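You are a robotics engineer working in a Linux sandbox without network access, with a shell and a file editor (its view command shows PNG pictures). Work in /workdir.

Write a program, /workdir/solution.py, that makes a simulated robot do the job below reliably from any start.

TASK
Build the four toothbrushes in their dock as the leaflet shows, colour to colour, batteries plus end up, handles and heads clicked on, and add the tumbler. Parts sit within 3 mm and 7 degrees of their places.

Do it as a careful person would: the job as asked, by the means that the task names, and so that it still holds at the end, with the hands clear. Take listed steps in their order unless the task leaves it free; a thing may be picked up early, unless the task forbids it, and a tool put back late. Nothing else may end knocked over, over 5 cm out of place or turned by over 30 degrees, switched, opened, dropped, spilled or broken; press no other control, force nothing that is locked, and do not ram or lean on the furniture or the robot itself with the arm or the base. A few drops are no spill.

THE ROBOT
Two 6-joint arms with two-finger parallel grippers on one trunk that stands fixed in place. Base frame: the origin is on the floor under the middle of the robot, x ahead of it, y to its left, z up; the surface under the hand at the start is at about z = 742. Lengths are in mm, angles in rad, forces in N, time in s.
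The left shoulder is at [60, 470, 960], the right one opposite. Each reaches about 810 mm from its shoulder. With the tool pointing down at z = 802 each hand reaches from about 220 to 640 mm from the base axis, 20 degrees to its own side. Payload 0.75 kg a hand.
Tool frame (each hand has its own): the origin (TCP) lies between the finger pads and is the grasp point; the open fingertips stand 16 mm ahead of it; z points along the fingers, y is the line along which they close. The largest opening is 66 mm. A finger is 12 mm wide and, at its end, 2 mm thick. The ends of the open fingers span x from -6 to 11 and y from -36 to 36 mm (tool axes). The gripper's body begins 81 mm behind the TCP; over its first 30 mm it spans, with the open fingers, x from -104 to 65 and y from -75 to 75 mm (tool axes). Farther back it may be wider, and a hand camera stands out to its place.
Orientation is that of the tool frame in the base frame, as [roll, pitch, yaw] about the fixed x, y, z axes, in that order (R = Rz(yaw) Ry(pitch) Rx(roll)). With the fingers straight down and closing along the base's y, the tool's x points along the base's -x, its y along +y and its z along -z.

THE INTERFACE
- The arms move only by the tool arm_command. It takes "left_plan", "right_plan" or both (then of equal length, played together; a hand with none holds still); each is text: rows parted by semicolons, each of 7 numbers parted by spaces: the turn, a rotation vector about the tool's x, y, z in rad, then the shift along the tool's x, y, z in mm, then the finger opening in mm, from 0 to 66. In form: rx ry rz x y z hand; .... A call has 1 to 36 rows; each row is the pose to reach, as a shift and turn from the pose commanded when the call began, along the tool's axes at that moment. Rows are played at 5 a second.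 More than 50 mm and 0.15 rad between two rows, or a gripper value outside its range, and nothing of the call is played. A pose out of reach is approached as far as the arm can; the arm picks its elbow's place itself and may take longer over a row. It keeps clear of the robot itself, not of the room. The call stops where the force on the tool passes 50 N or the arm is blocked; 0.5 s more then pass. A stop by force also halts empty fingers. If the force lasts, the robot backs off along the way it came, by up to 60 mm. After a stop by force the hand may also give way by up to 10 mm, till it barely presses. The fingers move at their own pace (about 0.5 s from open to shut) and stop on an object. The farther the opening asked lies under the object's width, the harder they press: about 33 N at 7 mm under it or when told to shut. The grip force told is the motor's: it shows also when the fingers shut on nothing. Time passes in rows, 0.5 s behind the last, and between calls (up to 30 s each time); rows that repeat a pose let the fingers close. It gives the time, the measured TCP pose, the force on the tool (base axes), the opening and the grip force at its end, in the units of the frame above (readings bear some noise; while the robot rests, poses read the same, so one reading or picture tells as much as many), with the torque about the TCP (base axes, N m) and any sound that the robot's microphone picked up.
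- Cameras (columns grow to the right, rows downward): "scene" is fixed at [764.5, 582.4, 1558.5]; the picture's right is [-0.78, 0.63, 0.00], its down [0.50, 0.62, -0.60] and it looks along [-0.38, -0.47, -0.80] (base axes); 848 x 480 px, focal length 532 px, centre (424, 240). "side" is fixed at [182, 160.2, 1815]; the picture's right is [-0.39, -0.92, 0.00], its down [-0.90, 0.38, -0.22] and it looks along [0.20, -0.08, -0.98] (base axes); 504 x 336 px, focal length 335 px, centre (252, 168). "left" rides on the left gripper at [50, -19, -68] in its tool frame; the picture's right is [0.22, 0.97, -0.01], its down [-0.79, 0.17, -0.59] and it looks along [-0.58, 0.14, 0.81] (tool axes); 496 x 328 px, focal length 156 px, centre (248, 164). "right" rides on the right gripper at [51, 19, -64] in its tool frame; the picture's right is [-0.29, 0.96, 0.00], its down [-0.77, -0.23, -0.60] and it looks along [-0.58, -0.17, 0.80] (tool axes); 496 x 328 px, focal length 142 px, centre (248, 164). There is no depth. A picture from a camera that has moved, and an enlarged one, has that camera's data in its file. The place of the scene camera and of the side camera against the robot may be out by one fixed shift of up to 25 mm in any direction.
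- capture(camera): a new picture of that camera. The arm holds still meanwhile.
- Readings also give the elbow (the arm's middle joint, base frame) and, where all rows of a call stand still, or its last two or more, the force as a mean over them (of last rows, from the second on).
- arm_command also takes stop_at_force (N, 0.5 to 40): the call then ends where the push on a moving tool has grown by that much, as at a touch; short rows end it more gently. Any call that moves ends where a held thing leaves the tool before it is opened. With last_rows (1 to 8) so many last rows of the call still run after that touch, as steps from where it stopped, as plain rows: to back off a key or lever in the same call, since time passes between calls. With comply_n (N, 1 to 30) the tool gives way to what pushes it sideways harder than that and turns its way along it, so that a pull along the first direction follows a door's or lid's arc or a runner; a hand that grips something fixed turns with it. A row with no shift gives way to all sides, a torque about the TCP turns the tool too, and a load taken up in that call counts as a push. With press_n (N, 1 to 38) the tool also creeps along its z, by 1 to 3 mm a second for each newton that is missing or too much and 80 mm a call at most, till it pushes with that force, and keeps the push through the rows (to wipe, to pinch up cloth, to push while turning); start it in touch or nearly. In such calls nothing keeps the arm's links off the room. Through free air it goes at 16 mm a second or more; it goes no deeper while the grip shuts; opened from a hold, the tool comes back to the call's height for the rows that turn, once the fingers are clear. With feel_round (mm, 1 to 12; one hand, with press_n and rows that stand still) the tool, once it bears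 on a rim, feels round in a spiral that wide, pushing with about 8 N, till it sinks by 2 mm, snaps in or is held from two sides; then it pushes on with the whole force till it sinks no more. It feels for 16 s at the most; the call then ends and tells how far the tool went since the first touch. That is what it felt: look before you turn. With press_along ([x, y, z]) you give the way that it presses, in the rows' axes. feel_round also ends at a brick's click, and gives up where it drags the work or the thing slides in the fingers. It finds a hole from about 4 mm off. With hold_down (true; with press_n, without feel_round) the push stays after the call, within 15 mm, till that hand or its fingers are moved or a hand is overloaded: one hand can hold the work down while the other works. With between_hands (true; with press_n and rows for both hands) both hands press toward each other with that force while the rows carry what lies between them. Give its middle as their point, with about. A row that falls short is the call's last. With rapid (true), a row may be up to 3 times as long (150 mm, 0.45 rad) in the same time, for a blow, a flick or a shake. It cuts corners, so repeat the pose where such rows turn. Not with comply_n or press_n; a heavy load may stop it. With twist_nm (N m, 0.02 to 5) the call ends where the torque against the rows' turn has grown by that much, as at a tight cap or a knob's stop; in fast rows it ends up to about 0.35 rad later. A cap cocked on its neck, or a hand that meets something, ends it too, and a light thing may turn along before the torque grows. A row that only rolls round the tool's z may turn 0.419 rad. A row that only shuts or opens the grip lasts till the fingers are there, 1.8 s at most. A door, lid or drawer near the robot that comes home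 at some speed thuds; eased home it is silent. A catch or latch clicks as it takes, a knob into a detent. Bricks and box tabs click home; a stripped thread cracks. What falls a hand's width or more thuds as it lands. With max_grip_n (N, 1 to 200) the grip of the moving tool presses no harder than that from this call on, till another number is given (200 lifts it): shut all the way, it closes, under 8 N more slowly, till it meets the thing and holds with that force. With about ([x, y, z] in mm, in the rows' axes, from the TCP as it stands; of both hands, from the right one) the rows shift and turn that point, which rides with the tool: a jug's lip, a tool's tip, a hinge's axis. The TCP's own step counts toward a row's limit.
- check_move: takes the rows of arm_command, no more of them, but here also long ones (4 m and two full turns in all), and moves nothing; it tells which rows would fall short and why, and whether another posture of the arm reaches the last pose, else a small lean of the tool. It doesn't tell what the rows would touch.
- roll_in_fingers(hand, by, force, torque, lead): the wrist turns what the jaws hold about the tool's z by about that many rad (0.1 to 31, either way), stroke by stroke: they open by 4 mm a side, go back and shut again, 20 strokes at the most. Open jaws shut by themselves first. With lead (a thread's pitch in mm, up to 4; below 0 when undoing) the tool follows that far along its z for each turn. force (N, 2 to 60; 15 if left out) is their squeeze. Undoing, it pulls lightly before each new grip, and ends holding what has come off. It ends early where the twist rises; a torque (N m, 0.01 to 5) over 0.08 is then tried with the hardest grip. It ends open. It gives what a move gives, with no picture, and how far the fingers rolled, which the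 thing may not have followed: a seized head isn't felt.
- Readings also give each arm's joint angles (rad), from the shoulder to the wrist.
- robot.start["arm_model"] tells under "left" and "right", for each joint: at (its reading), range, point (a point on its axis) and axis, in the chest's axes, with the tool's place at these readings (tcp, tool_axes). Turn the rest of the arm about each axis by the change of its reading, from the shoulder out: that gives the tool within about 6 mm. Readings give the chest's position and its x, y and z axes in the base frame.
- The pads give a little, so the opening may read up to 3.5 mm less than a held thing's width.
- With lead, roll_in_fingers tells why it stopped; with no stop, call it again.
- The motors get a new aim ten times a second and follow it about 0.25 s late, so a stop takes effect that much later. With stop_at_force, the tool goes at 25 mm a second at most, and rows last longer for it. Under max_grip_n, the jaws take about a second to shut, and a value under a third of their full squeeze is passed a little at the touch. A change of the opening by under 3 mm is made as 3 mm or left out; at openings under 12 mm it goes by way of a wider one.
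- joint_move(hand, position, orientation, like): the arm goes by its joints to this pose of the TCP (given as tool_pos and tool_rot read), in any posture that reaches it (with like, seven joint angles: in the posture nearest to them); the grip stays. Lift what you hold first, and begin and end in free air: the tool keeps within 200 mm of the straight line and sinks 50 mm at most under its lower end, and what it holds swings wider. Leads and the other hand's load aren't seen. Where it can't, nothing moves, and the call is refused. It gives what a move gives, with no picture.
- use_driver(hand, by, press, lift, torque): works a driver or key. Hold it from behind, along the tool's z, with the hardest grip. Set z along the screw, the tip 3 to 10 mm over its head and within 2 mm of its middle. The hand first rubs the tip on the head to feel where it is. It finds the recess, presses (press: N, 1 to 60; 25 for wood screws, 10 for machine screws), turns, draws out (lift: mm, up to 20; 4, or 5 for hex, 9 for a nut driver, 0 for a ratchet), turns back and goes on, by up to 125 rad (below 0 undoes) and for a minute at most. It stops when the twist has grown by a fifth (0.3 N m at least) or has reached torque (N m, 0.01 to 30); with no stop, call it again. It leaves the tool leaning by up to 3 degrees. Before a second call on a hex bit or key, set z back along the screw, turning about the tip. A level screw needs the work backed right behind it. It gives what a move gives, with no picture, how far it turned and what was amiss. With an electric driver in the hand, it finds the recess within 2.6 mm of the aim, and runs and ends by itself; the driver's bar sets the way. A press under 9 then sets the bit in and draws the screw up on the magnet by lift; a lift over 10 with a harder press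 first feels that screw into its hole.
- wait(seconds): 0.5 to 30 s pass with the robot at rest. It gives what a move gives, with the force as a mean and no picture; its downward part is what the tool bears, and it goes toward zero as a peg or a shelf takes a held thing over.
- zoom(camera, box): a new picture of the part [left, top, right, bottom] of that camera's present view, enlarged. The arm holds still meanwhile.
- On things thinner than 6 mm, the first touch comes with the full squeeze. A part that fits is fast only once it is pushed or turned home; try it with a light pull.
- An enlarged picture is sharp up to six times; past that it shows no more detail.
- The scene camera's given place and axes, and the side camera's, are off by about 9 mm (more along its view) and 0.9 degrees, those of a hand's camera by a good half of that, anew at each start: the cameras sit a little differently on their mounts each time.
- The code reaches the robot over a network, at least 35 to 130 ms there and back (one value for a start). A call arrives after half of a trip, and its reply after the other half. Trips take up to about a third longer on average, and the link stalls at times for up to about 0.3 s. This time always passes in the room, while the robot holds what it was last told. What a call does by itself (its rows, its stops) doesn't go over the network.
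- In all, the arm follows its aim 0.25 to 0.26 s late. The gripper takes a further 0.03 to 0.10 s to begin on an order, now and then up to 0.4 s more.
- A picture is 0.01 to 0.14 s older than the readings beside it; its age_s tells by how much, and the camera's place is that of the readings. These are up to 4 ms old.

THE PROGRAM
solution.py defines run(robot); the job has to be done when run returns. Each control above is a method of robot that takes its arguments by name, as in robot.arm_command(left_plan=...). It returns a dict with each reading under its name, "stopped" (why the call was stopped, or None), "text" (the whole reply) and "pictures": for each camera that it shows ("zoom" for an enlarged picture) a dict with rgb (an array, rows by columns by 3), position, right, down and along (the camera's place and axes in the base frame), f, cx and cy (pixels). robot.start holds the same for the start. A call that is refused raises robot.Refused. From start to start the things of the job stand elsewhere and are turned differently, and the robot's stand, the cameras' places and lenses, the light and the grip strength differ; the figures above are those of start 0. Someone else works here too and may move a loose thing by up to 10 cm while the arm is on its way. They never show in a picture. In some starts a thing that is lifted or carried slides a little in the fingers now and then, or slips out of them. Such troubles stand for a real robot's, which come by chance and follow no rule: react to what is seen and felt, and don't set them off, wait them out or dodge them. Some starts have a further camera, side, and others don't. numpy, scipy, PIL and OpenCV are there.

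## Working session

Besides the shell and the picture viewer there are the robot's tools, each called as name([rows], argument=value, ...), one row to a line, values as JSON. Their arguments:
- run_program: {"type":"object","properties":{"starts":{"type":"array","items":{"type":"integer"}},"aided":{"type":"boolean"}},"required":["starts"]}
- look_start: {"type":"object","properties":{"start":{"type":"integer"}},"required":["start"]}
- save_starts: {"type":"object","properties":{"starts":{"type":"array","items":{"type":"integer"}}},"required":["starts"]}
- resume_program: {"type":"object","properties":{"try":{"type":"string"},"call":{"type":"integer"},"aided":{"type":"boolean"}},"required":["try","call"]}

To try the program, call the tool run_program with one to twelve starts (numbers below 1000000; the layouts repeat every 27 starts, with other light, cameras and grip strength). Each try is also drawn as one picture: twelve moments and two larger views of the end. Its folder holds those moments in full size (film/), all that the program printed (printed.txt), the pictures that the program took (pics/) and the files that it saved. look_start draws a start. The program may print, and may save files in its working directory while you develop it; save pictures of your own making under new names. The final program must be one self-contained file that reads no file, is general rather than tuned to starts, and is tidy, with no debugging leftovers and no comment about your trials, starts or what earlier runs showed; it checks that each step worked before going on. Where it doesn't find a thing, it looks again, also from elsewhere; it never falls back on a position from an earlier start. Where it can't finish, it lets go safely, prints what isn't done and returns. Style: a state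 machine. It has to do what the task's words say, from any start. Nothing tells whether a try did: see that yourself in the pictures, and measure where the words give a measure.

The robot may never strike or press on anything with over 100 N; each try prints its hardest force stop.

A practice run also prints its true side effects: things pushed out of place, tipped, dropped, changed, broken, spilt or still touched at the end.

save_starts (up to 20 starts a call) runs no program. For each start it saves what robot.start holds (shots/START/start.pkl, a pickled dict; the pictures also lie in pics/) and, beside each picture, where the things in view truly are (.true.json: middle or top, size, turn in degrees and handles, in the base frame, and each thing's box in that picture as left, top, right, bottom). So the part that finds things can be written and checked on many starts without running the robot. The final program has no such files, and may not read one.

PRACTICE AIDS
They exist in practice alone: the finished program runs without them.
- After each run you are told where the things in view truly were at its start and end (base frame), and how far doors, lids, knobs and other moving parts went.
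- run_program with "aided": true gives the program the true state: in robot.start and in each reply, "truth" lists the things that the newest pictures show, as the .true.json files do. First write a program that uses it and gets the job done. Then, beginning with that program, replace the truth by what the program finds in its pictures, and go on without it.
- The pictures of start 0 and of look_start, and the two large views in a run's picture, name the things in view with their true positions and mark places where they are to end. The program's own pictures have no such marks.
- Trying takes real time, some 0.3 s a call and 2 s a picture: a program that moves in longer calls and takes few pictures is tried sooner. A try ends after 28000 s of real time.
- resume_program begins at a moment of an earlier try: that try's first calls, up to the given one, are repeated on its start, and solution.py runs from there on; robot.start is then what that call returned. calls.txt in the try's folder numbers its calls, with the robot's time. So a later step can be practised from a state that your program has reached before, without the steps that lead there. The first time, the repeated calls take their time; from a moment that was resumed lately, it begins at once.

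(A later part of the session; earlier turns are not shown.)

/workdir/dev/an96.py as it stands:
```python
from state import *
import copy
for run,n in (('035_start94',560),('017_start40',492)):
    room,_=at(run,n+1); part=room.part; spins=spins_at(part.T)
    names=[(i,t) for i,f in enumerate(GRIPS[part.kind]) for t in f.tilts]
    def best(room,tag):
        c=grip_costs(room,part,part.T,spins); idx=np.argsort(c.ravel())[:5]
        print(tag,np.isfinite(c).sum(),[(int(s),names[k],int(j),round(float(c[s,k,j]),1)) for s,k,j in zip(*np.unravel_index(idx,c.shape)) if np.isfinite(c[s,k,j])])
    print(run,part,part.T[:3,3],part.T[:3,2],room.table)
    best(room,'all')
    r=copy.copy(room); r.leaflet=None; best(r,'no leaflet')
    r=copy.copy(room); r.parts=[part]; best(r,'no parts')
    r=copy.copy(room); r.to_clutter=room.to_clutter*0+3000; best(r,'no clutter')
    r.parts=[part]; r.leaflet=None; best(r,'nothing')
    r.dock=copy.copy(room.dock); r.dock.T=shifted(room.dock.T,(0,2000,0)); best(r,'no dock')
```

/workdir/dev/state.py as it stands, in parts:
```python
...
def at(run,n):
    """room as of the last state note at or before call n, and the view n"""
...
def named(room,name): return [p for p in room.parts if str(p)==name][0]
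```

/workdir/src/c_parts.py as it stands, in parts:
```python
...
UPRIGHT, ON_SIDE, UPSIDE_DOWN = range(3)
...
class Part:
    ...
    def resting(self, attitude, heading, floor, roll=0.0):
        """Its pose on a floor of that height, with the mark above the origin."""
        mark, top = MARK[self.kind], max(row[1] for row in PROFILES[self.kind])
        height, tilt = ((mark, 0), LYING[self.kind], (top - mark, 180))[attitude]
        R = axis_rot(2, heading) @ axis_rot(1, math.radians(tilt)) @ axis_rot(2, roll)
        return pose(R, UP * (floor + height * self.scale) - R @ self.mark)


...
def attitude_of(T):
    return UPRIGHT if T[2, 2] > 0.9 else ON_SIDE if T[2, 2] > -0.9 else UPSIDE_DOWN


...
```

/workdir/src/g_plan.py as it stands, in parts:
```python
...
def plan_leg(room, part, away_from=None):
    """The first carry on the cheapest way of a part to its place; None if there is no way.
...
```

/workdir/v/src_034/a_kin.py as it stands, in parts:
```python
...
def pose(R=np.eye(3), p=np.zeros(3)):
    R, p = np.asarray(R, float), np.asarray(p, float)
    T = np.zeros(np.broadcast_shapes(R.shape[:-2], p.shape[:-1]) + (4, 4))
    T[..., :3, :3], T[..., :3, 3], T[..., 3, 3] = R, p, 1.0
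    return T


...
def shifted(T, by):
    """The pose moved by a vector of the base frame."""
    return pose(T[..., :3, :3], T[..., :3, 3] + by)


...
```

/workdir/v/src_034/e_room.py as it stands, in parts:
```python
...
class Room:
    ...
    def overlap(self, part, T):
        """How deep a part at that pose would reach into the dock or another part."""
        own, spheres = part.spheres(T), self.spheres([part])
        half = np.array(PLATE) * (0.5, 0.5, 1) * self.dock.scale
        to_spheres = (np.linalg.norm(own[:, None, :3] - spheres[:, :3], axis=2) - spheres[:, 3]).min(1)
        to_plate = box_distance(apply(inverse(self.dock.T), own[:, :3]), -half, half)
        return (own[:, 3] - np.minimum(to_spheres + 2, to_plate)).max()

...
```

```bash
cd /workdir && cat src/f_find.py
```

```text
from e_room import *  # DEV


# ----------------------------------------------------------------------------
# Finding things: the dock, the arms' errors, the leaflet and the loose parts
# ----------------------------------------------------------------------------

TILE = 160.0  # the table is searched in squares of this size
SURE = 0.66
WOOD = 0.52  # wood looks at most this orange
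TURNS = np.arange(8) * np.pi / 4


def patches(view, distance, materials):
    """Patches of colour in a view as (strength, material, pixel), the strongest first."""
    size = max(3.5 * view.f / distance, 1.0)
    tints = np.array([cv2.GaussianBlur(affinity(view.rgb, m), (0, 0), size / 3) for m in range(YELLOW + 1)])
    found = []
    for material in materials:
        if material == BLACK:
            amount = -0.5 * colour_features(view.rgb)[2] - 0.5 * tints[:YELLOW].max(0)
        else:
            amount = np.maximum(tints[material], 0) * (tints[material] >= tints[:YELLOW].max(0))
        amount = np.where(view.free > 0, amount, np.median(amount[view.free > 0]))
        width = size * (3 if material == TEAL else 1)
        around = cv2.blur(amount, (int(20 * width) | 1,) * 2)
        smooth = cv2.GaussianBlur(amount, (0, 0), width)
        peaks = smooth == ndimage.maximum_filter(smooth, int(6 * width) | 1)
        peaks &= smooth > around + {ORANGE: 0.13, BLACK: 0.2}.get(material, 0.05)
        if material == ORANGE:
            peaks &= amount > WOOD
        for v, u in np.argwhere(peaks & (view.free > 0)):
            first = np.maximum((v - int(8 * width), u - int(8 * width)), 0)
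            window = smooth[first[0]:v + int(8 * width), first[1]:u + int(8 * width)]
            regions = ndimage.label(window > 0.7 * smooth[v, u] + 0.3 * around[v, u])[0]
            middle = first + np.argwhere(regions == regions[v - first[0], u - first[1]]).mean(0)
            found.append((float(smooth[v, u] - around[v, u]), material, middle[::-1]))
    return sorted(found, key=lambda patch: -patch[0])


def spot_dock(view, table):
    """The dock, from four patches of different colours in an even row; None if there is none."""
    found = patches(view, (view.eye[2] - table) * 1.1, range(4))
    if len(found) < 4:
        return None
    colours = np.array([material for _, material, _ in found])
    points = view.at_height([pixel for _, _, pixel in found], table + 28)
    rows = []
    for i, j in np.argwhere(colours[:, None] < colours):
        length = np.linalg.norm(points[j] - points[i])
        if 120 < length < 205 and max(points[i, 0], points[j, 0]) < 720:
            inner = [c for c in range(4) if c not in colours[[i, j]]]
            for order in (inner, inner[::-1]):
                miss = max(np.linalg.norm(points[colours == c] - points[i] - (points[j] - points[i]) * k / 3,
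                                          axis=1).min(initial=FAR) for k, c in zip((1, 2), order))
                rows.append((miss, i, j, (colours[i], *order, colours[j])))
    best, best_share = None, 0.62
    for miss, i, j, order in sorted(row for row in rows if row[0] < 30)[:6]:
        for first, last, way in ((i, j, 1), (j, i, -1)):
            along = unit(points[last] - points[first])
            middle = (points[first] + points[last]) / 2 + 32 * along - 28 * UP
            dock = Dock(order[::way], 0.97, pose(axis_rot(2, math.atan2(along[1], along[0])), middle))
            for _ in range(2):
                fit = Fit([view], dock.model, dock.T, spread(0.1 * view.depth(middle), 5), search=20)
                dock.T = fit.T
            if fit.share > best_share and fit.count > 60:
                ratio = (view.eye[2] - table) / (view.eye[2] - fit.T[2, 3])
                best, best_share = Dock(dock.colours, dock.scale * ratio, pose(
                    axis_rot(2, heading_of(fit.T)), view.eye + ratio * (fit.T[:3, 3] - view.eye))), fit.share
    return best


class Calibration:
    """Works out the arms' errors, their cameras' colour casts and the dock's pose and size."""

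    ARM_SPREAD = np.array([0.03] * 3 + [0.06] * 3 + [8, 8, 8, 0.008, 0.008, 0.001] + [1] * 3 + [0.007] * 3)
    SPREAD = np.r_[ARM_SPREAD, ARM_SPREAD, 60, 60, 30, 0.3, 0.2]

    def __init__(self, room):
        self.room, self.first = room, room.dock
        self.sightings = {arm: [] for arm in room.arms}
        self.x = np.zeros(len(self.SPREAD))
        self.right_way_round = 0  # how many more edges speak for the dock than for its reverse

    def sight(self, arm):
        """Look at the dock from where the hand is; tells whether it was seen well."""
        dock, rough = self.room.dock, len(self.sightings[arm]) < 3
        view = arm.look(dock.corners(), 45 if rough else 15)
        eye = apply(inverse(dock.T), view.eye)
        fit = Fit([view], dock.model, dock.T, spread(20, 5, about=eye), search=50 if rough else 20)
        for _ in range(2):
            fit = Fit([view], dock.model, fit.T, spread(20, 5, about=eye))
        rival = Dock(dock.colours, dock.scale, fit.T).reversed()
        self.right_way_round += fit.count - Fit([view], rival.model, rival.T, spread(2, 0.5)).count
        trace("sight", fit.share, fit.count, self.right_way_round)  # DEV
        if fit.share < 0.66 or fit.count < 120:
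            return False
        plate = np.array([(x, y, PLATE[2]) for x in range(-140, 141, 10) for y in (-35, 35)]) * dock.scale
        pixels = view.project(apply(fit.T, plate))
        rgb = view.colours(pixels[view.shows(pixels)][None])[0] + 1.0
        arm.balance = arm.balance * (PLATE_GREY / np.median(rgb / rgb[:, 1:2], axis=0)) ** 0.3
        noise = 4 * np.linalg.inv(fit.information) + np.linalg.inv(spread(0.4, 0.1, about=eye))
        self.sightings[arm].append((arm.q, inverse(view.T) @ fit.T, dock.scale,
                                    np.linalg.cholesky(np.linalg.inv(noise)).T))
        self.x = least_squares(self.misses, self.x, loss="soft_l1", f_scale=2.0, max_nfev=8).x
        self.room.dock = Dock(dock.colours, *self.assume(self.x))
        self.room.table = self.room.dock.T[2, 3]
        return True

    def assume(self, x):
        values = x * self.SPREAD
        for arm, errors in zip(self.room.arms, values[:36].reshape(2, 18)):
            arm.set_errors(errors)
        return (self.first.scale * math.exp(values[40]),
                shifted(self.first.T, values[36:39]) @ pose(axis_rot(2, values[39])))

    def misses(self, x):
        scale, T = self.assume(x)
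        misses = [x]
        for arm, sightings in self.sightings.items():
            if sightings:
                q, seen, assumed, weight = (np.array(column) for column in zip(*sightings))
                seen[:, :3, 3] *= scale / assumed[:, None]
                miss = twist_between(seen, inverse(arm.tool_at(q) @ arm.mount) @ T)
                misses.append((weight @ miss[..., None]).ravel())
        return np.concatenate(misses)

    def measure(self, arm, wanted=9):
        """View the dock from postures that differ as much as they can."""
        room = self.room
        room.engage(arm)
        tried = [arm.q]
        while len(self.sightings[arm]) < wanted and len(tried) <= 2 * wanted:
            q, cost = room.viewpoints(arm, room.dock.T[:3, 3], (190, 330), (42, 90), but=[room.dock])
            if not len(q):
                break
            apart = np.linalg.norm((q[:, None] - tried) * (2, 3, 2, 1, 1.5, 0.5), axis=2).min(1)
            tried.append(q[np.argmax(apart - 0.5 * cost - 0.3 * np.linalg.norm(q - arm.q, axis=1))])
            room.travel(arm, tried[-1])
            self.sight(arm)
        return len(self.sightings[arm]) >= wanted - 3


def find_platform(room):
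    """See from above where the platform ends, which is where its even colour first changes."""
    ends = []
    for arm in room.arms[::-1]:
        spot = PLATFORM_EDGE + (0, 0.6 * arm.kin.shoulder[1], 0)
        if not room.view_from(arm, spot, (150, 220), (66, 78), (-0.7, 0.7)):
            return
        points = spot + [[(x, y, 0) for x in range(-22, 23)] for y in range(-48, 49, 4)]
        view = arm.look(points.reshape(-1, 3))
        rgb = np.median(view.colours(view.project(points)), axis=0)
        steps = np.linalg.norm(rgb[2:] - rgb[:-2], axis=1)
        trace("platform", steps.round())  # DEV
        if steps.max() < 8:
            return
        ends.append(points.mean(0)[2 + np.argmax(steps >= 8)])
    across = np.cross(ends[1] - ends[0], UP)
    room.platform = pose(axis_rot(2, math.atan2(across[1], across[0])), np.mean(ends, 0))
    trace("platform", ends)  # DEV


def stereo_points(first, second):
    """Points in space, from corners that can be followed from one view into another."""
    a, b = (np.clip(view.rgb.mean(2) * 110 / view.rgb.mean(), 0, 255).astype(np.uint8)
            for view in (first, second))
    corners = cv2.goodFeaturesToTrack(a, 700, 0.02, 5, mask=cv2.erode(first.free, np.ones((13, 13))))
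    if corners is None:
        return np.zeros((0, 3))
    corners = corners[:, 0]
    u = first.rays(corners)
    guess = second.project(first.eye + 420 * u).astype(np.float32)
    moved, followed, error = cv2.calcOpticalFlowPyrLK(a, b, corners, guess, winSize=(13, 13), maxLevel=2,
                                                      flags=cv2.OPTFLOW_USE_INITIAL_FLOW)
    v, baseline = second.rays(moved), second.eye - first.eye
    normal = np.cross(u, v)
    distance = (np.cross(baseline, v) * normal).sum(1) / np.maximum((normal ** 2).sum(1), 1e-12)
    good = (followed[:, 0] > 0) & (error[:, 0] < 12) & second.shows(moved) & (distance > 100)
    return (first.eye + distance[:, None] * u)[good & (np.abs(unit(normal) @ baseline) < 2.5)]


def fit_leaflet(points, table, random):
    """The leaflet as a box behind the leaning plane that most of the points lie in."""
    points = points[(points[:, 2] > table + 15) & (points[:, 2] < table + 330) & (points[:, 0] < 1100)]
    if len(points) < 40:
        return None
    trios = points[random.integers(len(points), size=(600, 3))]
    normals = unit(np.cross(trios[:, 1] - trios[:, 0], trios[:, 2] - trios[:, 0]))
    within = np.abs(normals @ points.T - (normals * trios[:, 0]).sum(1)[:, None]) < 7
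    within &= ((np.abs(normals[:, 2]) > 0.2) & (np.abs(normals[:, 2]) < 0.85))[:, None]
    face = points[within[within.sum(1).argmax()]]
    face = face[(np.linalg.norm(face[:, None] - face, axis=2) < 45).sum(1) > 5]
    if len(face) < 40:
        return None
    middle = face.mean(0)
    behind = np.linalg.svd(face - middle, full_matrices=False)[2][2]
    behind *= -np.sign(behind[2])
    along = unit(np.cross(behind, UP))
    upward = np.cross(along, behind)
    T = pose(np.c_[along, behind, upward], middle - upward * (middle[2] - table) / upward[2])
    local = apply(inverse(T), face)
    return T, (local[:, 0].min() - 22, -4, -100), (local[:, 0].max() + 22, 200, local[:, 2].max() + 25)


def find_leaflet(room):
    points = [np.zeros((0, 3))]
    for arm in sorted(room.arms, key=lambda arm: -np.abs(arm.q - PARKED).max()):
        target = np.array([720, 0.3 * arm.kin.shoulder[1] + 50, room.table + 110])
        if room.view_from(arm, target, (380, 450), (25, 40), (-0.4, 0.4)):
            region = target + box_corners((0, -330, -130), (0, 330, 190))
            first = arm.look(region)
            arm.glide(shifted(arm.tool, (0, 0.1 * arm.kin.shoulder[1], 0)), 12.0)
            points.append(stereo_points(first, arm.look(region)))
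    room.leaflet = fit_leaflet(np.vstack(points), room.table, room.random)


def likeness(fit, model, others):
    """The least share of any of a fitted model's materials that looks as it should."""
    view = fit.edges[0].view
    outline = view.project(apply(fit.T, fit.edges[0].points))
    pixels = np.stack(np.meshgrid(*np.linspace(outline.min(0), outline.max(0), 26).T), -1).reshape(-1, 2)
    pixels = pixels[view.shows(pixels)]
    if not len(pixels):
        return 0.0
    _, material, shade, index = cast(view.eye, view.rays(pixels), placed(model, fit.T) + others)
    rgb = view.colours(pixels[None])[0]
    a, b, light = colour_features(rgb)
    light -= np.median(colour_features(view.rgb[::4, ::4][view.free[::4, ::4] > 0])[2])
    tints = np.array([affinity(rgb, m) for m in range(YELLOW + 1)])
    right = {m: (tints[m] > 0.14) & (tints[m] > 0.75 * tints[:YELLOW].max(0)) for m in range(YELLOW + 1)}
    right[ORANGE] &= tints[ORANGE] > WOOD
    right[WHITE] = (np.hypot(a, b) < 0.25) & (light > -0.6)
    right[BLACK] = (np.hypot(a, b) < 0.15 - 0.5 * light) & (light < -0.4)
    own = (index >= 0) & (index < len(model)) & ((shade >= 0) | (material == TEAL))
    shares = [right[m][own & (material == m)].mean() for m in right if (own & (material == m)).sum() >= 8]
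    return float(min(shares, default=0.0))


def resting_prior(part, T, shift, turn):
    """A loose part may be anywhere near, but it keeps its height and its tilt."""
    up, standing = T[2, :3], attitude_of(T) != ON_SIDE
    across = unit(np.cross(up, (1, 0, 0) if standing else UP))
    roll, tilt = (0.7, 0.7) if standing else (20, 3) if part.kind == "head" else (2, 2)
    return spread((shift, shift, 2.0), (roll, tilt, turn), np.c_[np.cross(across, up), across, up], part.mark)


def grounded(room, part, T, eye):
    """A part's pose, brought nearer along the line of sight if it would reach into the table."""
    mark = apply(T, part.mark)
    lowest = apply(part.resting(attitude_of(T), 0.0, room.table), part.mark)[2]
    return shifted(T, (eye - mark) * max(lowest - mark[2], 0.0) / (eye - mark)[2])


def certainty(room, fit, part, least):
    """How surely a fit has found a loose part, from 0 to 1; it should rest on at least so many edges."""
    if fit.count < least / 2 or room.overlap(part, fit.T) > 8:
        return 0.0
    return fit.share * min(1.0, likeness(fit, part.model, room.others(part)) / 0.55, fit.count / least)


def recognise(room, view, pixel, part, attitude, floor):
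    """How surely a patch in a view is this part, and the pose that it would have."""
    guesses, lying = [], attitude == ON_SIDE
    for heading in np.linspace(0, 2 * np.pi, 36 if lying else 12 if part.kind == "head" else 1, False):
        for roll in (0, 1.57, 3.14, 4.71) if lying and part.kind == "head" else (0,):
            T = part.resting(attitude, heading, room.table + floor * part.scale, roll)
            guesses.append(shifted(T, view.at_height(pixel, apply(T, part.mark)[2]) * (1, 1, 0)))

    def promise(T):
        edges = Edges(view, part.model, T, spacing=5.0)
        return edges.best_shift(T, 6 * edges.pixels_per_mm)[1] if len(edges.points) > 10 else 0.0

    others = room.others(part)
    fits = [Fit([view], part.model, T, resting_prior(part, T, 12, 20), others, 8 + part.bulk[0, 3] / 2)
            for T in sorted(guesses, key=promise)[-3:]]
    return max(((certainty(room, fit, part, 22), fit.T) for fit in fits), key=lambda result: result[0])


def look_closely(room, arm, part, T, prior=None, known=False):
    """Fit a part in an enlarged view: how surely it is there (None if hidden), and its pose.

    Of a part whose pose is known well, a piece of its outline will do.
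    """
    middles = part.spheres(T)[:, :3]
    view, others = arm.look(middles, part.bulk[:, 3].max() + 16), room.others(part)
    shown = view.shows(view.project(middles)) & (
        cast(view.eye, unit(middles - view.eye), others)[0] > np.linalg.norm(middles - view.eye, axis=1) - 30)
    if (shown.mean() < (0.25 if known else 0.7) or (part.kind == "head" and not shown[-1])
            or len(Edges(view, part.model, T, others).points) < 30):
        trace("  hidden", part, shown * 1)  # DEV
        return None, T
    guesses = [T @ pose(axis_rot(2, turn)) for turn in (TURNS if part.kind == "head" else (0.0,))]
    if attitude_of(T) == ON_SIDE and not known:
        middle = apply(T, part.model[0][0].middle) * (1, 1, 0)
        guesses.append(pose(axis_rot(2, np.pi), 2 * middle) @ T)
    fits = [Fit([view], part.model, G, resting_prior(part, G, 6, 20) if prior is None else prior, others, far)
            for G, far in [(T, 3)] + [(G, 12) for G in guesses]]
    fit = max(fits, key=lambda fit: fit.share + 0.08 * (known and fit in fits[:2]))
    trace("  close", part, fit.share, fit.count, certainty(room, fit, part, 55), fit.T[:3, 3] - T[:3, 3], np.degrees(heading_of(fit.T)))  # DEV
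    return fit.share if known else certainty(room, fit, part, 55), grounded(room, part, fit.T, view.eye)


def see_dock(room, arm, *but):
    """The dock's pose as seen from where the hand is; None if it is not near where it was."""
    model, others = room.assembly(*but)
    view = arm.look(np.vstack([room.dock.corners(), room.dock.corners() + 60 * UP]), 15)
    fit = Fit([view], model, room.dock.T, spread((6, 6, 1.5), (0.3, 0.3, 3)), others, 15)
    trace("  see dock", fit.share, fit.count, twist_between(room.dock.T, fit.T) * [1, 1, 1, 57, 57, 57])  # DEV
    if fit.share < 0.55 or fit.count < 40:
        return None
    room.move_dock(fit.T)
    return fit.T


def find_dock_again(room, arm):
    """Look for the dock, with what is in it, within a hand's width of where it was."""
    for _ in room.views_around(arm, room.dock.T[:3, 3], (260, 340), (45, 70), [room.dock]):
        if see_dock(room, arm) is not None:
            return
        model, others = room.assembly()
        view = arm.look(room.dock.corners(), 110)
        guesses = [room.dock.T @ pose(axis_rot(2, turn), (x, y, 0))
                   for x in (-70, 0, 70) for y in (-70, 0, 70) for turn in (-0.4, -0.2, 0, 0.2, 0.4)]
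        prior = spread((40, 40, 1.5), (0.3, 0.3, 10))
        fits = [Fit([view], model, T, prior, others, 45) for T in guesses]
        fit = Fit([view], model, max(fits, key=lambda fit: fit.count).T, prior, others, 15)
        if fit.share > 0.6 and fit.count > 80:
            room.move_dock(fit.T)
            return
    raise Setback("the dock is not to be found")


def offset_from_home(room, arm, part):
    """The pose of a part as seen from its place in the dock; None if it does not show there."""
    seen = see_dock(room, arm, part)
    if seen is None:
        return None
    guess = seen @ part.home @ pose(axis_rot(2, heading_of(inverse(room.dock.T) @ part.T)))
    sure, T = look_closely(room, arm, part, guess, spread((1.2, 1.2, 5), (1.5, 1.5, 20)), known=True)
    if (sure or 0.0) < 0.6:
        return None
    part.T = room.dock.T @ inverse(seen) @ T
    trace("  offset", part, twist_between(seen @ part.home, T) * [1, 1, 1, 57, 57, 57], part.clicked, true_offset(room, part))  # DEV
    return inverse(seen @ part.home) @ T


def attitudes(part, fallen):
    """The ways in which a part may rest, each with the height of what it rests on."""
    if not fallen:
        return [(ON_SIDE if part.kind == "handle" else UPRIGHT, RACK_TOP if part.kind == "head" else 0.0)]
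    ways = (UPRIGHT, ON_SIDE) if part.kind in ("handle", "head") else (UPRIGHT, ON_SIDE, UPSIDE_DOWN)
    return [(way, floor) for way in ways for floor in (0.0, (RACK_TOP + PLATE[2]) / 2)]


def explained(room, view, spot, colour):
    """Whether a patch of colour lies off the table or belongs to a known thing."""
    if spot[0] < room.platform[0, 3] - 14 or room.behind_leaflet(view.eye, spot):
        return True
    fan = spot + 7 * np.array([(0, 0), (1, 0), (-1, 0), (0, 1), (0, -1)]) @ view.T[:3, :2].T
    material = cast(view.eye, unit(fan - view.eye), room.others())[1]
    return (material == colour).any() or (colour == BLACK and material[0] not in (GREY, UNKNOWN))


def scan(room, arm, centre, fallen):
    """Look for the missing parts around a point of the table; returns spots that need a better view."""
    view = arm.look(centre + box_corners((-TILE, -TILE, 0), (TILE, TILE, 100)) * 0.55)
    colours = sorted({part.colour for part in room.missing()})
    doubtful = []
    for _, colour, pixel in patches(view, np.linalg.norm(centre - view.eye), colours):
        spot = view.at_height(pixel, room.table + 20)
        wanted = {part.kind: part for part in sorted(room.missing(), key=lambda part: -part.away_from(spot))
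                  if part.colour == colour}
        if not wanted or np.abs(spot - centre).max() > 0.8 * TILE or explained(room, view, spot, colour):
            continue
        results = [(*recognise(room, view, pixel, part, *attitude), part)
                   for part in wanted.values() for attitude in attitudes(part, fallen)]
        trace("scan", colour, spot.round(), [(p.kind, round(c, 2)) for c, _, p in results])  # DEV
        results = [(*look_closely(room, arm, part, T), part)
                   for sure, T, part in sorted(results, key=lambda result: -result[0])[:3] if sure > 0.4]
        sure, T, part = max(results, key=lambda result: result[0] or 0.0, default=(0.0, None, None))
        if (sure or 0.0) > SURE:
            part.T = T
            part.last_seen = part.middle()
            room.finds.append(part.last_seen[:2])
            if attitude_of(T) == UPRIGHT and T[2, 3] > room.table + 6:
                room.uneven.append(T[:2, 3])
        elif any(sure is None or sure > 0.45 for sure, _, _ in results):
            doubtful.append(spot - 20 * UP)
    return doubtful


def check_neighbours(room, arm, part):
    """Bring what is known of the parts and the table around a part up to date."""
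    for other in room.parts:
        if other is not part and other.T is not None and not other.in_dock:
            spot = other.middle()
            if np.linalg.norm(spot - part.middle()) < 110:
                sure, T = look_closely(room, arm, other, other.T, known=True)
                if sure is not None and sure < 0.35:
                    other.T = None
                    scan(room, arm, np.r_[spot[:2], room.table], True)
                elif sure is not None and sure > 0.8:
                    other.T = T
    room.map_table(arm.look())


def survey(room, near, wanted=None):
    """Go over the table piece by piece, from several sides, for one part or for all."""
    tiles = [(x, y, room.table) for x in 265 + TILE * np.arange(4) for y in TILE * np.arange(-3.5, 4)]
    tiles = np.vstack([np.r_[near[:2], room.table], tiles])
    if room.leaflet:
        tiles = tiles[box_distance(apply(inverse(room.leaflet[0]), tiles), *room.leaflet[1:]) > -45]
    area = tiles[:, None] + [(x, y, 20) for x in TILE * np.linspace(-0.45, 0.45, 4)
                             for y in TILE * np.linspace(-0.45, 0.45, 4)]
    looks, bearings = np.zeros(len(tiles)), np.zeros(len(tiles))
    checked = [np.full(3, FAR)]

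    def unfinished():
        return wanted.T is None if wanted else room.missing()

    room.searching = True
    while looks.min() < 3 and unfinished():
        distance = np.linalg.norm(tiles[:, :2] - near[:2], axis=1)
        k = np.argmin(np.where(looks < 3, distance + looks * (250 if wanted else FAR), np.inf))
        arm, least = room.nearest_arm(tiles[k]), looks[k]
        aside = 0.9 * (least > 0)
        looks[k] += 1
        if not room.view_from(arm, tiles[k], (220, 340), (36, 52) if least else (45, 62),
                              (bearings[k] + aside, bearings[k] + 2 * np.pi - aside)):
            continue
        wide = arm.look()
        sight = tiles - wide.eye
        good = ((wide.shows(wide.project(area)).mean(1) > 0.9) & (np.linalg.norm(sight, axis=1) < 440)
                & (np.abs(unit(sight)[:, 2] + 0.76) < 0.19) & (looks <= least))
        looks += good
        doubtful = []
        for j in [k, *np.flatnonzero(good)]:
            bearings[j] = math.atan2(sight[j, 1], sight[j, 0])
            if unfinished():
                doubtful += scan(room, arm, tiles[j], bool(wanted) or least > 1)
        room.map_table(wide)
        for spot in doubtful:
            new = np.linalg.norm(checked - spot, axis=1).min() > 40 and room.to_things(spot[None]) > 0
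            if new and unfinished():
                checked.append(spot)
                if room.view_from(arm, spot, (190, 300), (45, 62)):
                    scan(room, arm, spot, bool(wanted) or least > 1)
        if not wanted:
            lacking = {part.kind for part in room.missing()}
            fellows = [part.T[:3, 3] for part in room.parts if part.kind in lacking and part.T is not None]
            near = np.mean(fellows, 0) if fellows and looks.min() > 0 else tiles[k]
    room.searching = False
```

```bash
cd /workdir && cat src/h_skill.py src/i_job.py
```

```text
from g_plan import *  # DEV


# ----------------------------------------------------------------------------
# Handling: taking, carrying, setting down, putting in and pushing home
# ----------------------------------------------------------------------------

# Where a part is tried, in mm from where its place was seen: away from the shoulder, and sideways.
# A part that is lowered onto a rim slides away from the shoulder, so most tries begin short.
TRIES = [(0, 0), (-1.3, 0), (-0.8, 1.6), (-0.8, -1.6), (-2.8, 0), (1.4, 0), (-0.6, 3), (-0.6, -3)]


def settle(arm, goal, point, tolerance):
    """Glide to a pose, and again, until a point of the tool is close enough to where it belongs."""
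    for _ in range(5):
        arm.glide(goal)
        miss = apply(arm.tool, point) - apply(goal, point)
        if np.linalg.norm(miss * (1, 1, 0.4)) < tolerance:
            break
    trace("  settle", _, miss)  # DEV


def fit_in_hand(room, arm, seen_before=True):
    """See how the held part sits in the fingers, and whether it has slid."""
    part, tool = arm.held, arm.tool
    if arm.gap < EMPTY:
        raise Setback(f"the {part} has slipped out")
    view = arm.look(part.spheres(tool @ arm.grip)[:, :3], part.bulk[:, 3].max() + 12)
    others, pads = room.others(part), pose(p=PADS)

    def fit(slide=0.0, swing=0.0, freedom=1.0):
        swung = pads @ pose(axis_rot(1, swing)) @ inverse(pads) @ arm.grip
        grip = shifted(swung, -slide * tool[2, :3] * (1, 0, 1))
        prior = spread((3, 1, 3), (2, 5, 2), grip[:3, :3].T, apply(inverse(grip), pads[:3, 3]))
        return Fit([view], part.model, tool @ grip, prior / freedom ** 2, others, 5 * freedom)

    def merit(fit):
        """The farther a part seems to have moved, the more edges must speak for it."""
        moved = np.linalg.norm(part.spheres(fit.T) - part.spheres(tool @ arm.grip), axis=1).max()
        return fit.count * (1.3 - 0.3 / max(fit.share, 0.1)) - 7 * math.sqrt(moved)

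    fits = [fit(), fit(freedom=0.01)] if seen_before else [fit()]
    if fits[-1].share < 0.7:
        fits += [fit(slide, swing) for slide in (0, 4, 9, -4) for swing in np.linspace(-0.9, 0.9, 11)]
    best = max(fits, key=merit)
    trace("  inhand", fits[seen_before].share, fits[seen_before].count, best.share, twist_between(tool @ arm.grip, best.T) * [1, 1, 1, 57, 57, 57], best.count, "gap", arm.gap)  # DEV
    if best.share >= 0.4:
        arm.grip = inverse(tool) @ best.T
    elif fits[0].edges:
        raise Setback(f"the {part} does not sit in the fingers as it should")


def grasp(room, part, leg):
    """Come over a part, make sure that it is still there, and shut the fingers on it."""
    arm, grip = leg.arm, leg.grip
    room.engage(arm)
    arm.set_fingers(grip.opening)
    room.travel(arm, arm.joints_for(raised(part.T @ inverse(grip.pose), grip.rise)))
    sure, T = look_closely(room, arm, part, part.T, known=True)
    if sure is not None:
        moved = np.linalg.norm(apply(T, part.mark) - apply(part.T, part.mark))
        turned, part.T = gap_between(T, part.T)[1], T
        if sure < 0.45 or moved > 6 or turned > 0.3:
            raise Setback(f"the {part} is no longer where it was")
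    goal = part.T @ inverse(grip.pose)
    part.failed_turns.append(goal[:3, :3])
    arm.glide(raised(goal, grip.rise - 12))
    settle(arm, goal, PADS, 1.2)
    if part.kind == "head":  # lined up gently first, lest it jolt the heads beside it
        arm.set_fingers(0, 6)
        arm.set_fingers(arm.gap + 4)
    arm.set_fingers(0, 15 if part.kind == "tumbler" else 200)
    trace("  shut", arm.gap, grip.width)  # DEV
    if not max(grip.width - 5, EMPTY) < arm.gap < grip.width + 0.8:
        raise Setback(f"the fingers did not close on the {part}")
    part.failed_turns.pop()
    arm.held, arm.grip, arm.clicks = part, grip.pose, 0
    part.T, part.in_dock = None, False


def rack_has_moved(arm, T):
    """Whether what the held part stood on looks other than in the last view before it was taken."""
    part, before = arm.held, arm.view
    radius, height = part.bulk[:, 3].max() + 3, part.bulk[-1, 2:].sum() + 3
    hull = box_corners((-radius, -radius, -4), (radius, radius, height))
    around = T[:3, 3] + [(x, y, 0) for x in range(-60, 61, 2) for y in range(-60, 61, 2)]
    after = arm.look(part.spheres(T)[:, :3], radius + 13)
    shown, features = True, []
    for view, place in ((before, T), (after, arm.tool @ arm.grip)):
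        view.hide(apply(place, hull), 0)
        pixels = view.project(around)
        shown &= view.shows(pixels)
        features.append(np.c_[colour_features(view.colours(pixels[None])[0])])
    changes = (features[1] - features[0])[shown]
    trace("  rack", len(changes), (np.abs(changes - np.median(changes, 0)) > TABLE_SPREAD).any(1).mean())  # DEV
    return len(changes) > 80 and (np.abs(changes - np.median(changes, 0)) > TABLE_SPREAD).any(1).mean() > 0.27


def lift(room, leg):
    """Lift a part that was just taken. One that stands on a peg may jam and bring its rack along."""
    arm, part, start = leg.arm, leg.arm.held, leg.arm.tool
    T = start @ arm.grip
    foot = T[:3, 3]
    if attitude_of(T) != UPRIGHT or foot[2] < room.table + 6:
        arm.glide(raised(start, leg.grip.rise), 10, free=False)
        return
    pegs = np.array([*room.uneven, foot[:2]]) - foot[:2]
    inward = np.r_[unit(pegs[np.linalg.norm(pegs, axis=1) < 200].sum(0)), 0]
    lean = exp_rot(min(0.02 + 0.02 * part.setbacks, 0.07) * np.cross(UP, inward))
    leaning = pose(lean, foot - lean @ foot) @ start
    arm.glide(raised(leaning, 4), 3, free=False)
    arm.glide(raised(leaning, leg.grip.rise), 8, free=False)
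    if rack_has_moved(arm, T):
        arm.glide(start, 6, free=False)
        let_go(leg)
        raise Setback(f"the {part} sticks to its peg")


def carry(room, leg, goal):
    """Bring the held part over a pose; returns that pose with the spin that suits the arm best."""
    arm, part = leg.arm, leg.arm.held
    spins = np.zeros(1) if part.kind == "head" else np.r_[spins_at(goal), spins_at(goal) + np.pi / 24]
    costs = reach_costs(room, arm, part, goal, [leg.grip._replace(pose=arm.grip), leg.grip], spins)
    shift, turn = gap_between(arm.grip, leg.grip.pose)
    costs = np.minimum(costs[0], costs[1] + (10 if shift < 5 and turn < 0.07 else np.inf))
    trace("  carry", costs.min())  # DEV
    if not np.isfinite(costs.min()):
        raise Setback(f"the {part} cannot be brought there as it is held")
    goal = goal @ pose(axis_rot(2, spins[costs.argmin()]))
    room.travel(arm, arm.joints_for(raised(goal @ inverse(arm.grip), leg.grip.rise)))
    return goal


def let_go(leg):
    arm, part = leg.arm, leg.arm.held
    part.T, arm.held = arm.tool @ arm.grip, None
    part.last_seen = part.middle()
    arm.set_fingers(leg.grip.opening)
    arm.glide(raised(arm.tool, leg.grip.rise), 10)


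def set_down(room, leg):
    """Lower the held part until the table bears it, and let go."""
    arm, part = leg.arm, leg.arm.held
    goal = carry(room, leg, leg.stop)
    arm.glide(shifted(goal @ inverse(arm.grip), 24 * UP))
    fit_in_hand(room, arm)
    arm.glide(shifted(goal @ inverse(arm.grip), 6 * UP), 5)
    for depth in (2.5, 4.5, 7.0, 10.0, 13.0):
        arm.glide(shifted(goal @ inverse(arm.grip), -depth * UP), 3, free=False)
        trace("  lower", depth, height_over(arm, goal), arm.force)  # DEV
        if height_over(arm, goal) > 1.0 - depth:
            break
    height = height_over(arm, goal)
    if height > 5:
        room.uneven.append(goal[:2, 3])
        raise Setback(f"something is in the way of the {part}")
    let_go(leg)
    part.T = shifted(part.T, -height * UP)


def height_over(arm, goal):
    return (arm.tool @ arm.grip)[2, 3] - goal[2, 3]


def see_place(room, arm, part):
    """Where the held part belongs, as this hand sees the dock and the part that takes it."""
    home = room.dock.T @ part.home
    view = arm.look(apply(home, [(0, 0, part.depth), (0, 0, 20 - part.home[2, 3])]), 45)
    model, others = room.assembly()
    fit = Fit([view], model, room.dock.T, spread((2, 2, 1), 0.4, about=part.home[:3, 3]), others, 6)
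    place = apply(fit.T, part.home[:3, 3])
    trace("  dock", fit.share, fit.count, place - home[:3, 3])  # DEV
    if fit.edges and fit.share < 0.5:
        raise Setback("the dock does not look as it did")
    for host in room.parts:
        if host.seat == part.seat and host.kind == HOSTS.get(part.kind):
            mouth = apply(inverse(host.home) @ part.home, (0, 0, part.depth))
            fit = Fit([view], host.model, fit.T @ inverse(room.dock.T) @ host.T,
                      spread((1, 1, 0.3), 0.6), room.others(host), 3)
            trace("  host", fit.share, fit.count, apply(fit.T, mouth)[:2] - place[:2])  # DEV
            if fit.share > 0.5:
                place[:2] = apply(fit.T, mouth)[:2]
    return place


def push_down(arm, goal, height, hardest):
    """Push the held part straight down, harder step by step; tells if it clicked or got that low."""
    light_touch, give, lowest = arm.aim, arm.give(arm.q), height_over(arm, goal)
    with suppress(Setback):
        for force in np.arange(4, hardest + 1, 4):
            if arm.clicks or lowest < height or arm.force[2] > HARDEST_PUSH + 2:
                break
            arm.play(np.linspace(arm.aim, light_touch + force * give, 4)[1:])
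            lowest = height_over(arm, goal)
            trace("  push", force, (arm.tool @ arm.grip)[:3, 3] - goal[:3, 3], arm.force, arm.clicks)  # DEV
        if arm.aim is not light_touch:
            arm.play(np.linspace(arm.aim, arm.neutral(), 7)[1:])
    arm.get_in_step()
    return arm.clicks > 0 or lowest < height


def put_in(room, leg):
    """Line the held part up with its place, feel it in and lower it as far as it goes.

    A part that has caught on its host may bring it along, so it is lifted only a little.
    """
    arm, part = leg.arm, leg.arm.held
    goal = carry(room, leg, room.dock.T @ part.home)
    outward = unit((goal[:3, 3] - arm.kin.shoulder) * (1, 1, 0))
    entered, caught = part.depth - (5.5 if part.kind == "head" else 3.3), False

    def above(height, offset=0.0):
        return shifted(goal @ inverse(arm.grip), offset + height * UP)

    fit_in_hand(room, arm)
    for attempt, offset in enumerate(TRIES @ np.array([outward, np.cross(UP, outward)])):
        if caught:
            arm.glide(above(part.depth + 3.5))
            fit_in_hand(room, arm)
        elif attempt in (0, 1, 2, 5):
            arm.glide(above(part.depth + (19 if part.kind == "handle" and not attempt else 11)))
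            fit_in_hand(room, arm)
            goal[:3, 3] = see_place(room, arm, part)
        settle(arm, above(part.depth + (1.5 if caught else 3.5), offset), arm.grip[:3, 3], 0.9)
        arm.glide(above(part.depth - 6, offset), 3, free=False)
        trace("  enter", attempt, (arm.tool @ arm.grip)[:3, 3] - goal[:3, 3] - part.depth * UP, arm.force)  # DEV
        begun = height_over(arm, goal) < part.depth - 1 or arm.clicks
        if begun and push_down(arm, goal, entered, 8 if attempt < 2 else 12):
            break
        caught = begun and part.kind in HOSTS
    else:
        raise Setback(f"the {part} does not go in")
    lowest = CLICKING.get(part.kind, 0.0) - 1.5
    for height in np.linspace(entered, lowest, int((entered - lowest) / 16) + 2)[1:]:
        if not arm.clicks:
            arm.glide(above(height, offset), 6, free=False)
        if height_over(arm, goal) > height + 5:
            break
    trace("  down", (arm.tool @ arm.grip)[:3, 3] - goal[:3, 3], arm.force)  # DEV
    return goal


def over_home(room, arm):
    """Whether the held part is in its place, if not all the way down."""
    offset = inverse(room.dock.T @ arm.held.home) @ arm.tool @ arm.grip
    return np.hypot(*offset[:2, 3]) < 6 and offset[2, 3] < arm.held.depth - 2 and offset[2, 2] > 0.98


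def push_home(room, arm, goal):
    """Push the held part home; if it does not get there, see that it has not been pushed off."""
    part, clicking = arm.held, arm.held.kind in CLICKING
    push_down(arm, goal, -5 if clicking and not part.clicked else 1.5, HARDEST_PUSH if clicking else 12)
    part.clicked |= arm.clicks > 0
    if not (part.clicked if clicking else height_over(arm, goal) < 3):
        fit_in_hand(room, arm)
        if not over_home(room, arm):
            raise Setback(f"the {part} has come off")
    part.in_dock = True
from h_skill import *  # DEV


# ----------------------------------------------------------------------------
# The job, as a state machine: each state does one step and returns the next
# ----------------------------------------------------------------------------

MOST_SETBACKS = 9  # with one part, or while getting ready


class Job:
    def __init__(self, robot):
        self.robot = robot
        self.room = Room([Arm(robot, side) for side in ("left", "right")])
        self.part = None  # the part being worked on
        self.leg = None  # the carry under way
        self.clearing = None  # the spot that this part has to make room around
        self.failed = None  # the state that had the last setback
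        self.early_setbacks = 0
        self.tries_in_hand = 0
        self.reviews = 0

    def run(self):
        state = self.find_dock
        while state:
            trace("STATE", state.__name__, self.part)  # DEV
            try:
                state = state()
            except Setback as setback:
                print(f"Setback: {setback}")
                trace("SETBACK", setback)  # DEV
                self.failed, state = state, self.recover

    def find_dock(self):
        room = self.room
        for camera in ("left", "right", "scene", "side"):
            picture = self.robot.start["pictures"].get(camera)
            if picture and not room.dock:
                room.dock = spot_dock(View(picture, balance=white_balance(picture)), room.table)
        for y in (-60, 60, -250, 250):
            target = np.array([400, y, room.table])
            if not room.dock and room.view_from(room.nearest_arm(target), target, (300, 380), (55, 85)):
                room.dock = spot_dock(room.nearest_arm(target).look(), room.table)
        if not room.dock:
            raise Setback("the dock is not to be seen")
        return self.calibrate

    def calibrate(self):
        calibration = Calibration(self.room)
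        measured = all(calibration.measure(arm) for arm in self.room.arms)
        if calibration.right_way_round < 0:
            self.room.dock = self.room.dock.reversed()
            raise Setback("the dock stands the other way round")
        if not measured:
            self.room.dock = None
            raise Setback("the dock could not be measured")
        self.room.parts = self.room.dock.parts()
        return self.look_around

    def look_around(self):
        find_platform(self.room)
        find_leaflet(self.room)
        survey(self.room, self.room.arms[0].kin.shoulder + (240, 30, 0))
        note_state(self)  # DEV
        return self.choose

    def choose(self):
        """The next part: step by step as in the leaflet, each on top of finished ones."""
        parts = self.room.parts
        ready = [part for k, part in enumerate(parts) if not part.done and part.setbacks < MOST_SETBACKS
                 and all(other.done for other in parts[:k] if other.seat == part.seat)]
        if not ready:
            return self.review
        step = [part for part in ready if part.kind == ready[0].kind]
        self.part = min(step, key=lambda part: part.setbacks // 2)
        self.leg = self.clearing = None
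        return self.verify if self.part.in_dock else self.search if self.part.T is None else self.locate

    def search(self):
        room, part = self.room, self.part
        survey(room, room.dock.T[:3, 3] if part.last_seen is None else part.last_seen, part)
        if part.T is None:
            part.setbacks += MOST_SETBACKS // 2
            raise Setback(f"the {part} is not to be found")
        return self.locate

    def locate(self):
        """Look at the part and its neighbours from close by."""
        room, part = self.room, self.part
        part.last_seen = part.middle()
        arm = room.nearest_arm(part.last_seen)
        sightings = []
        for _ in room.views_around(arm, part.last_seen, (140, 220), (36, 58), [part]):
            sure, T = look_closely(room, arm, part, part.T)
            if sure is not None:
                sightings.append((sure, T))
                if sure > 0.82 or len(sightings) > 1 and not 0.25 < sure < SURE:
                    break
        sure, part.T = max(sightings, key=lambda sighting: sighting[0], default=(0.0, None))
        if sure < SURE:
            part.T = None
            raise Setback(f"the {part} is not seen where it was")
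        check_neighbours(room, arm, part)
        return self.take

    def take(self):
        room, part = self.room, self.part
        self.leg = leg = plan_leg(room, part, self.clearing)
        if not leg:
            return self.make_room
        grasp(room, part, leg)
        self.tries_in_hand = 0
        lift(room, leg)
        fit_in_hand(room, leg.arm, seen_before=False)
        return self.seat if leg.stop is None else self.stop_over

    def make_room(self):
        """No hand gets at the part. Once its fellows are gone, move what is still in the way."""
        part = self.part
        part.setbacks += 1
        blocker = blocker_of(self.room, part) if part.setbacks > 2 and self.clearing is None else None
        if not blocker:
            raise Setback(f"no hand can bring the {part} to its place")
        self.part, self.clearing = blocker, part.middle()
        return self.locate

    def stop_over(self):
        set_down(self.room, self.leg)
        self.part.setbacks += 0.5
        planned = self.clearing is None and not self.tries_in_hand
        return self.locate if planned and self.part.setbacks < MOST_SETBACKS else self.choose

    def set_aside(self):
        """Put a part that could not be placed back on the table, and doubt what it goes on."""
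        self.leg = plan_set_aside(self.room, self.leg)
        for host in self.room.parts:
            if host.seat == self.part.seat and host.kind == HOSTS.get(self.part.kind):
                host.done = False
        return self.stop_over

    def seat(self):
        if self.tries_in_hand:
            find_dock_again(self.room, self.leg.arm)
        push_home(self.room, self.leg.arm, put_in(self.room, self.leg))
        let_go(self.leg)
        return self.verify

    def adjust(self):
        """Take a part that is in its place but not home, turn it right and push it on."""
        room, part = self.room, self.part
        self.leg = leg = plan_leg(room, part)
        if not leg:
            return self.make_room
        home = room.dock.T @ part.home
        goal = pose((home if part.kind == "head" else part.T)[:3, :3], [*part.T[:2, 3], home[2, 3]])
        grasp(room, part, leg)
        self.tries_in_hand = 0
        leg.arm.glide(shifted(goal @ inverse(leg.arm.grip), -1.5 * UP), 3, free=False)
        push_home(room, leg.arm, goal)
        let_go(leg)
        return self.verify

    def verify(self):
        """See from up to three sides whether the part sits as it should."""
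        room, part = self.room, self.part
        part.last_seen = part.middle()
        arm = self.leg.arm if self.leg else room.nearest_arm(part.last_seen)
        there = False
        for _ in room.views_around(arm, part.last_seen, (150, 240), (30, 52), [part, room.dock]):
            offset = offset_from_home(room, arm, part)
            there |= offset is not None
            if offset is not None and part.sits(offset):
                part.done = True
                return self.choose
        if not there:
            part.T, part.in_dock, part.clicked = None, False, False
            raise Setback(f"the {part} is not in its place")
        part.setbacks += 1
        return self.adjust if part.setbacks < MOST_SETBACKS else self.choose

    def review(self):
        """At the end, look once more at whatever is on top, and try again what was given up."""
        self.reviews += 1
        if self.reviews > 1:
            return self.finish
        for part in self.room.parts:
            part.done &= part.kind not in ("head", "tumbler")
            part.setbacks = min(part.setbacks, MOST_SETBACKS - 4)
        return self.choose

    def recover(self):
        """Get the hand clear, see what it still holds, and go on from there."""
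        room, part, leg = self.room, self.part, self.leg
        if not part:
            self.early_setbacks += 1
            return (self.finish if self.early_setbacks >= MOST_SETBACKS
                    else self.failed if room.dock else self.find_dock)
        part.setbacks += 1
        arm = room.working
        if arm.held:
            part.clicked |= arm.clicks > 0
            if arm.gap < EMPTY or part.clicked or over_home(room, arm):
                part.in_dock, part.last_seen, arm.held = over_home(room, arm), arm.tool[:3, 3], None
                part.T = room.dock.T @ part.home if part.in_dock else None
        with suppress(Setback):
            if leg and not arm.held:
                arm.set_fingers(leg.grip.opening)
            room.back_off(arm)
        if not arm.held:
            return self.choose
        self.tries_in_hand += 1
        if self.tries_in_hand > MOST_SETBACKS:
            return self.finish
        return (self.seat if leg.stop is None and self.tries_in_hand < 2
                else self.set_aside if self.tries_in_hand < 5 else self.put_down_here)

    def put_down_here(self):
        """As a last resort, lower the held part where it is until something bears it."""
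        arm, part = self.leg.arm, self.part
        with suppress(Setback):
            while arm.tool[2, 3] > self.room.table + 20:
                goal = shifted(arm.tool, -8 * UP)
                arm.glide(goal, 4, free=False)
                if arm.tool[2, 3] > goal[2, 3] + 4:
                    break
        let_go(self.leg)
        part.T = None
        return self.choose

    def finish(self):
        """Leave the hands empty and clear, and tell what is not done."""
        for arm in self.room.arms:
            if arm.held:
                with suppress(Setback):
                    self.put_down_here()
            for _ in range(3):
                with suppress(Setback):
                    self.room.back_off(arm)
                    self.room.park(arm)
        undone = [str(part) for part in self.room.parts if not part.done]
        if undone or not self.room.parts:
            print("Not done: " + (", ".join(undone) or "everything"))
        else:
            print("All four toothbrushes and the tumbler are in the dock.")


def run(robot):
    Job(robot).run()
```

```bash
cd /workdir/dev && time python an96.py
```

```text
035_start94 orange handle [627.37 -48.99 750.82] [ 0.45  0.89 -0.04] 736.3268417753771
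all 4 [(1, (6, 132), 11, 5.9), (1, (6, 140), 29, 6.0), (1, (6, 132), 28, 7.1), (1, (6, 140), 11, 7.2)]
no leaflet 4 [(1, (6, 132), 11, 5.9), (1, (6, 140), 29, 6.0), (1, (6, 132), 28, 7.1), (1, (6, 140), 11, 7.2)]
no parts 4 [(1, (6, 132), 11, 5.9), (1, (6, 140), 29, 6.0), (1, (6, 132), 28, 7.1), (1, (6, 140), 11, 7.2)]
no clutter 4 [(1, (6, 132), 11, 5.9), (1, (6, 140), 29, 6.0), (1, (6, 132), 28, 7.1), (1, (6, 140), 11, 7.2)]
nothing 4 [(1, (6, 132), 11, 5.9), (1, (6, 140), 29, 6.0), (1, (6, 132), 28, 7.1), (1, (6, 140), 11, 7.2)]
no dock 4 [(1, (6, 132), 11, 5.9), (1, (6, 140), 29, 6.0), (1, (6, 132), 28, 7.1), (1, (6, 140), 11, 7.2)]
017_start40 orange handle [625.03 -54.3  752.5 ] [ 0.46  0.89 -0.04] 737.6570560095306
all 8 [(1, (6, 140), 12, 4.9), (1, (6, 132), 29, 5.1), (1, (6, 132), 11, 5.9), (1, (6, 140), 29, 5.9), (1, (6, 132), 28, 7.0)]
no leaflet 8 [(1, (6, 140), 12, 4.9), (1, (6, 132), 29, 5.1), (1, (6, 132), 11, 5.9), (1, (6, 140), 29, 5.9), (1, (6, 132), 28, 7.0)]
no parts 8 [(1, (6, 140), 12, 4.9), (1, (6, 132), 29, 5.1), (1, (6, 132), 11, 5.9), (1, (6, 140), 29, 5.9), (1, (6, 132), 28, 7.0)]
no clutter 8 [(1, (6, 140), 12, 4.9), (1, (6, 132), 29, 5.1), (1, (6, 132), 11, 5.9), (1, (6, 140), 29, 5.9), (1, (6, 132), 28, 7.0)]
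nothing 8 [(1, (6, 140), 12, 4.9), (1, (6, 132), 29, 5.1), (1, (6, 132), 11, 5.9), (1, (6, 140), 29, 5.9), (1, (6, 132), 28, 7.0)]
no dock 8 [(1, (6, 140), 12, 4.9), (1, (6, 132), 29, 5.1), (1, (6, 132), 11, 5.9), (1, (6, 140), 29, 5.9), (1, (6, 132), 28, 7.0)]
real	0m1.251s
user	0m1.329s
sys	0m0.089s
```

```bash
cd /workdir/dev && cat > an98.py <<'EOF'
from state import *
import time
room,_=at('035_start44',160)
for name in ('blue barrel','battery','tumbler'):
  part=named(room,name)
  for spot in ((440,35),(400,200),(330,300)):
    T0=part.T
    part.T=shifted(part.resting(UPSIDE_DOWN,0.0,room.table),(*spot,0)); part.in_dock=False
    print(name,spot,'overlap',room.overlap(part,part.T))
    for step in range(5):
        t=time.time(); leg=plan_leg(room,part)
        if not leg: print('  none'); break
        print('  ',leg.arm.side,np.round(leg.grip.pose[:3,2],2),None if leg.stop is None else (attitude_of(leg.stop),leg.stop[:3,3].round()),round(time.time()-t,1))
        if leg.stop is None: break
        part.T=leg.stop
    part.T=T0
EOF
python an98.py; cat inject.py
```

```text
blue barrel (440, 35) overlap -16.07969561568183
   right [-0.64  0.    0.77] (1, array([ 434., -418.,  746.])) 10.2
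   right [-0.83  0.   -0.56] None 0.9
blue barrel (400, 200) overlap -80.75663539357356
   left [-0.64  0.    0.77] (1, array([506., 450., 746.])) 10.0
   left [-0.83  0.   -0.56] None 0.8
blue barrel (330, 300) overlap 8.588652237186398
   left [-0.64  0.    0.77] (1, array([506., 450., 746.])) 10.2
   left [-0.83  0.   -0.56] None 0.8
battery (440, 35) overlap -23.09380274487824
   right [-0.64  0.    0.77] (1, array([ 431., -415.,  739.])) 11.5
   right [-0.79  0.   -0.62] None 1.0
battery (400, 200) overlap -87.92531226429983
   left [-0.64  0.    0.77] (1, array([400., 421., 739.])) 11.9
   left [-0.9   0.   -0.44] None 1.0
battery (330, 300) overlap 2.2071153171371574
  none
tumbler (440, 35) overlap 0.09758176926830942
   left [-0.64  0.    0.77] (1, array([496., 460., 754.])) 9.1
   left [-0.9   0.   -0.44] None 0.8
tumbler (400, 200) overlap -64.28122213146966
   left [-0.74  0.    0.67] (1, array([496., 460., 754.])) 9.4
   left [-0.9   0.   -0.44] None 0.9
tumbler (330, 300) overlap 24.773757706733612
   left [-0.74  0.    0.67] (1, array([496., 460., 754.])) 9.3
   left [-0.9   0.   -0.44] None 0.8

# fault injection (dev): drop listed parts once, tilted, just after the lift
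_lift=lift; _dropped=set()
def lift(room,leg):
    _lift(room,leg); arm=leg.arm; part=arm.held; k=room.parts.index(part)
    if k in DROPS and k not in _dropped:
        _dropped.add(k); trace('INJECT drop',part)
        rng=np.random.default_rng(int(abs(room.dock.T[0,3])*1000)+k)
        with suppress(Setback): arm.glide(arm.tool@pose(axis_rot(1,rng.choice([-1,1])*(.55 if part.kind in('barrel','tumbler') else .25))))
        arm.set_fingers(arm.gap+8)
        with suppress(Setback): arm.glide(shifted(arm.tool,25*UP))
        arm.set_fingers(0)
DROPS={1,4,5,6,9,13,16}
DROPS={1,5,6,10,14,15}
_push_home=push_home; _carry=carry; _bad=set()
def push_home(room,arm,goal):
    k=room.parts.index(arm.held)
    if k in (8,13) and k not in _bad:
        _bad.add(k); trace('INJECT no push',arm.held,arm.clicks); arm.held.in_dock=True; arm.held.clicked|=arm.clicks>0; return
    _push_home(room,arm,goal)
def carry(room,leg,goal):
    k=room.parts.index(leg.arm.held)
    if k==12 and k not in _bad and leg.stop is None:
        _bad.add(k); trace('INJECT turned'); goal=goal@pose(axis_rot(2,.25))
    return _carry(room,leg,goal)
```

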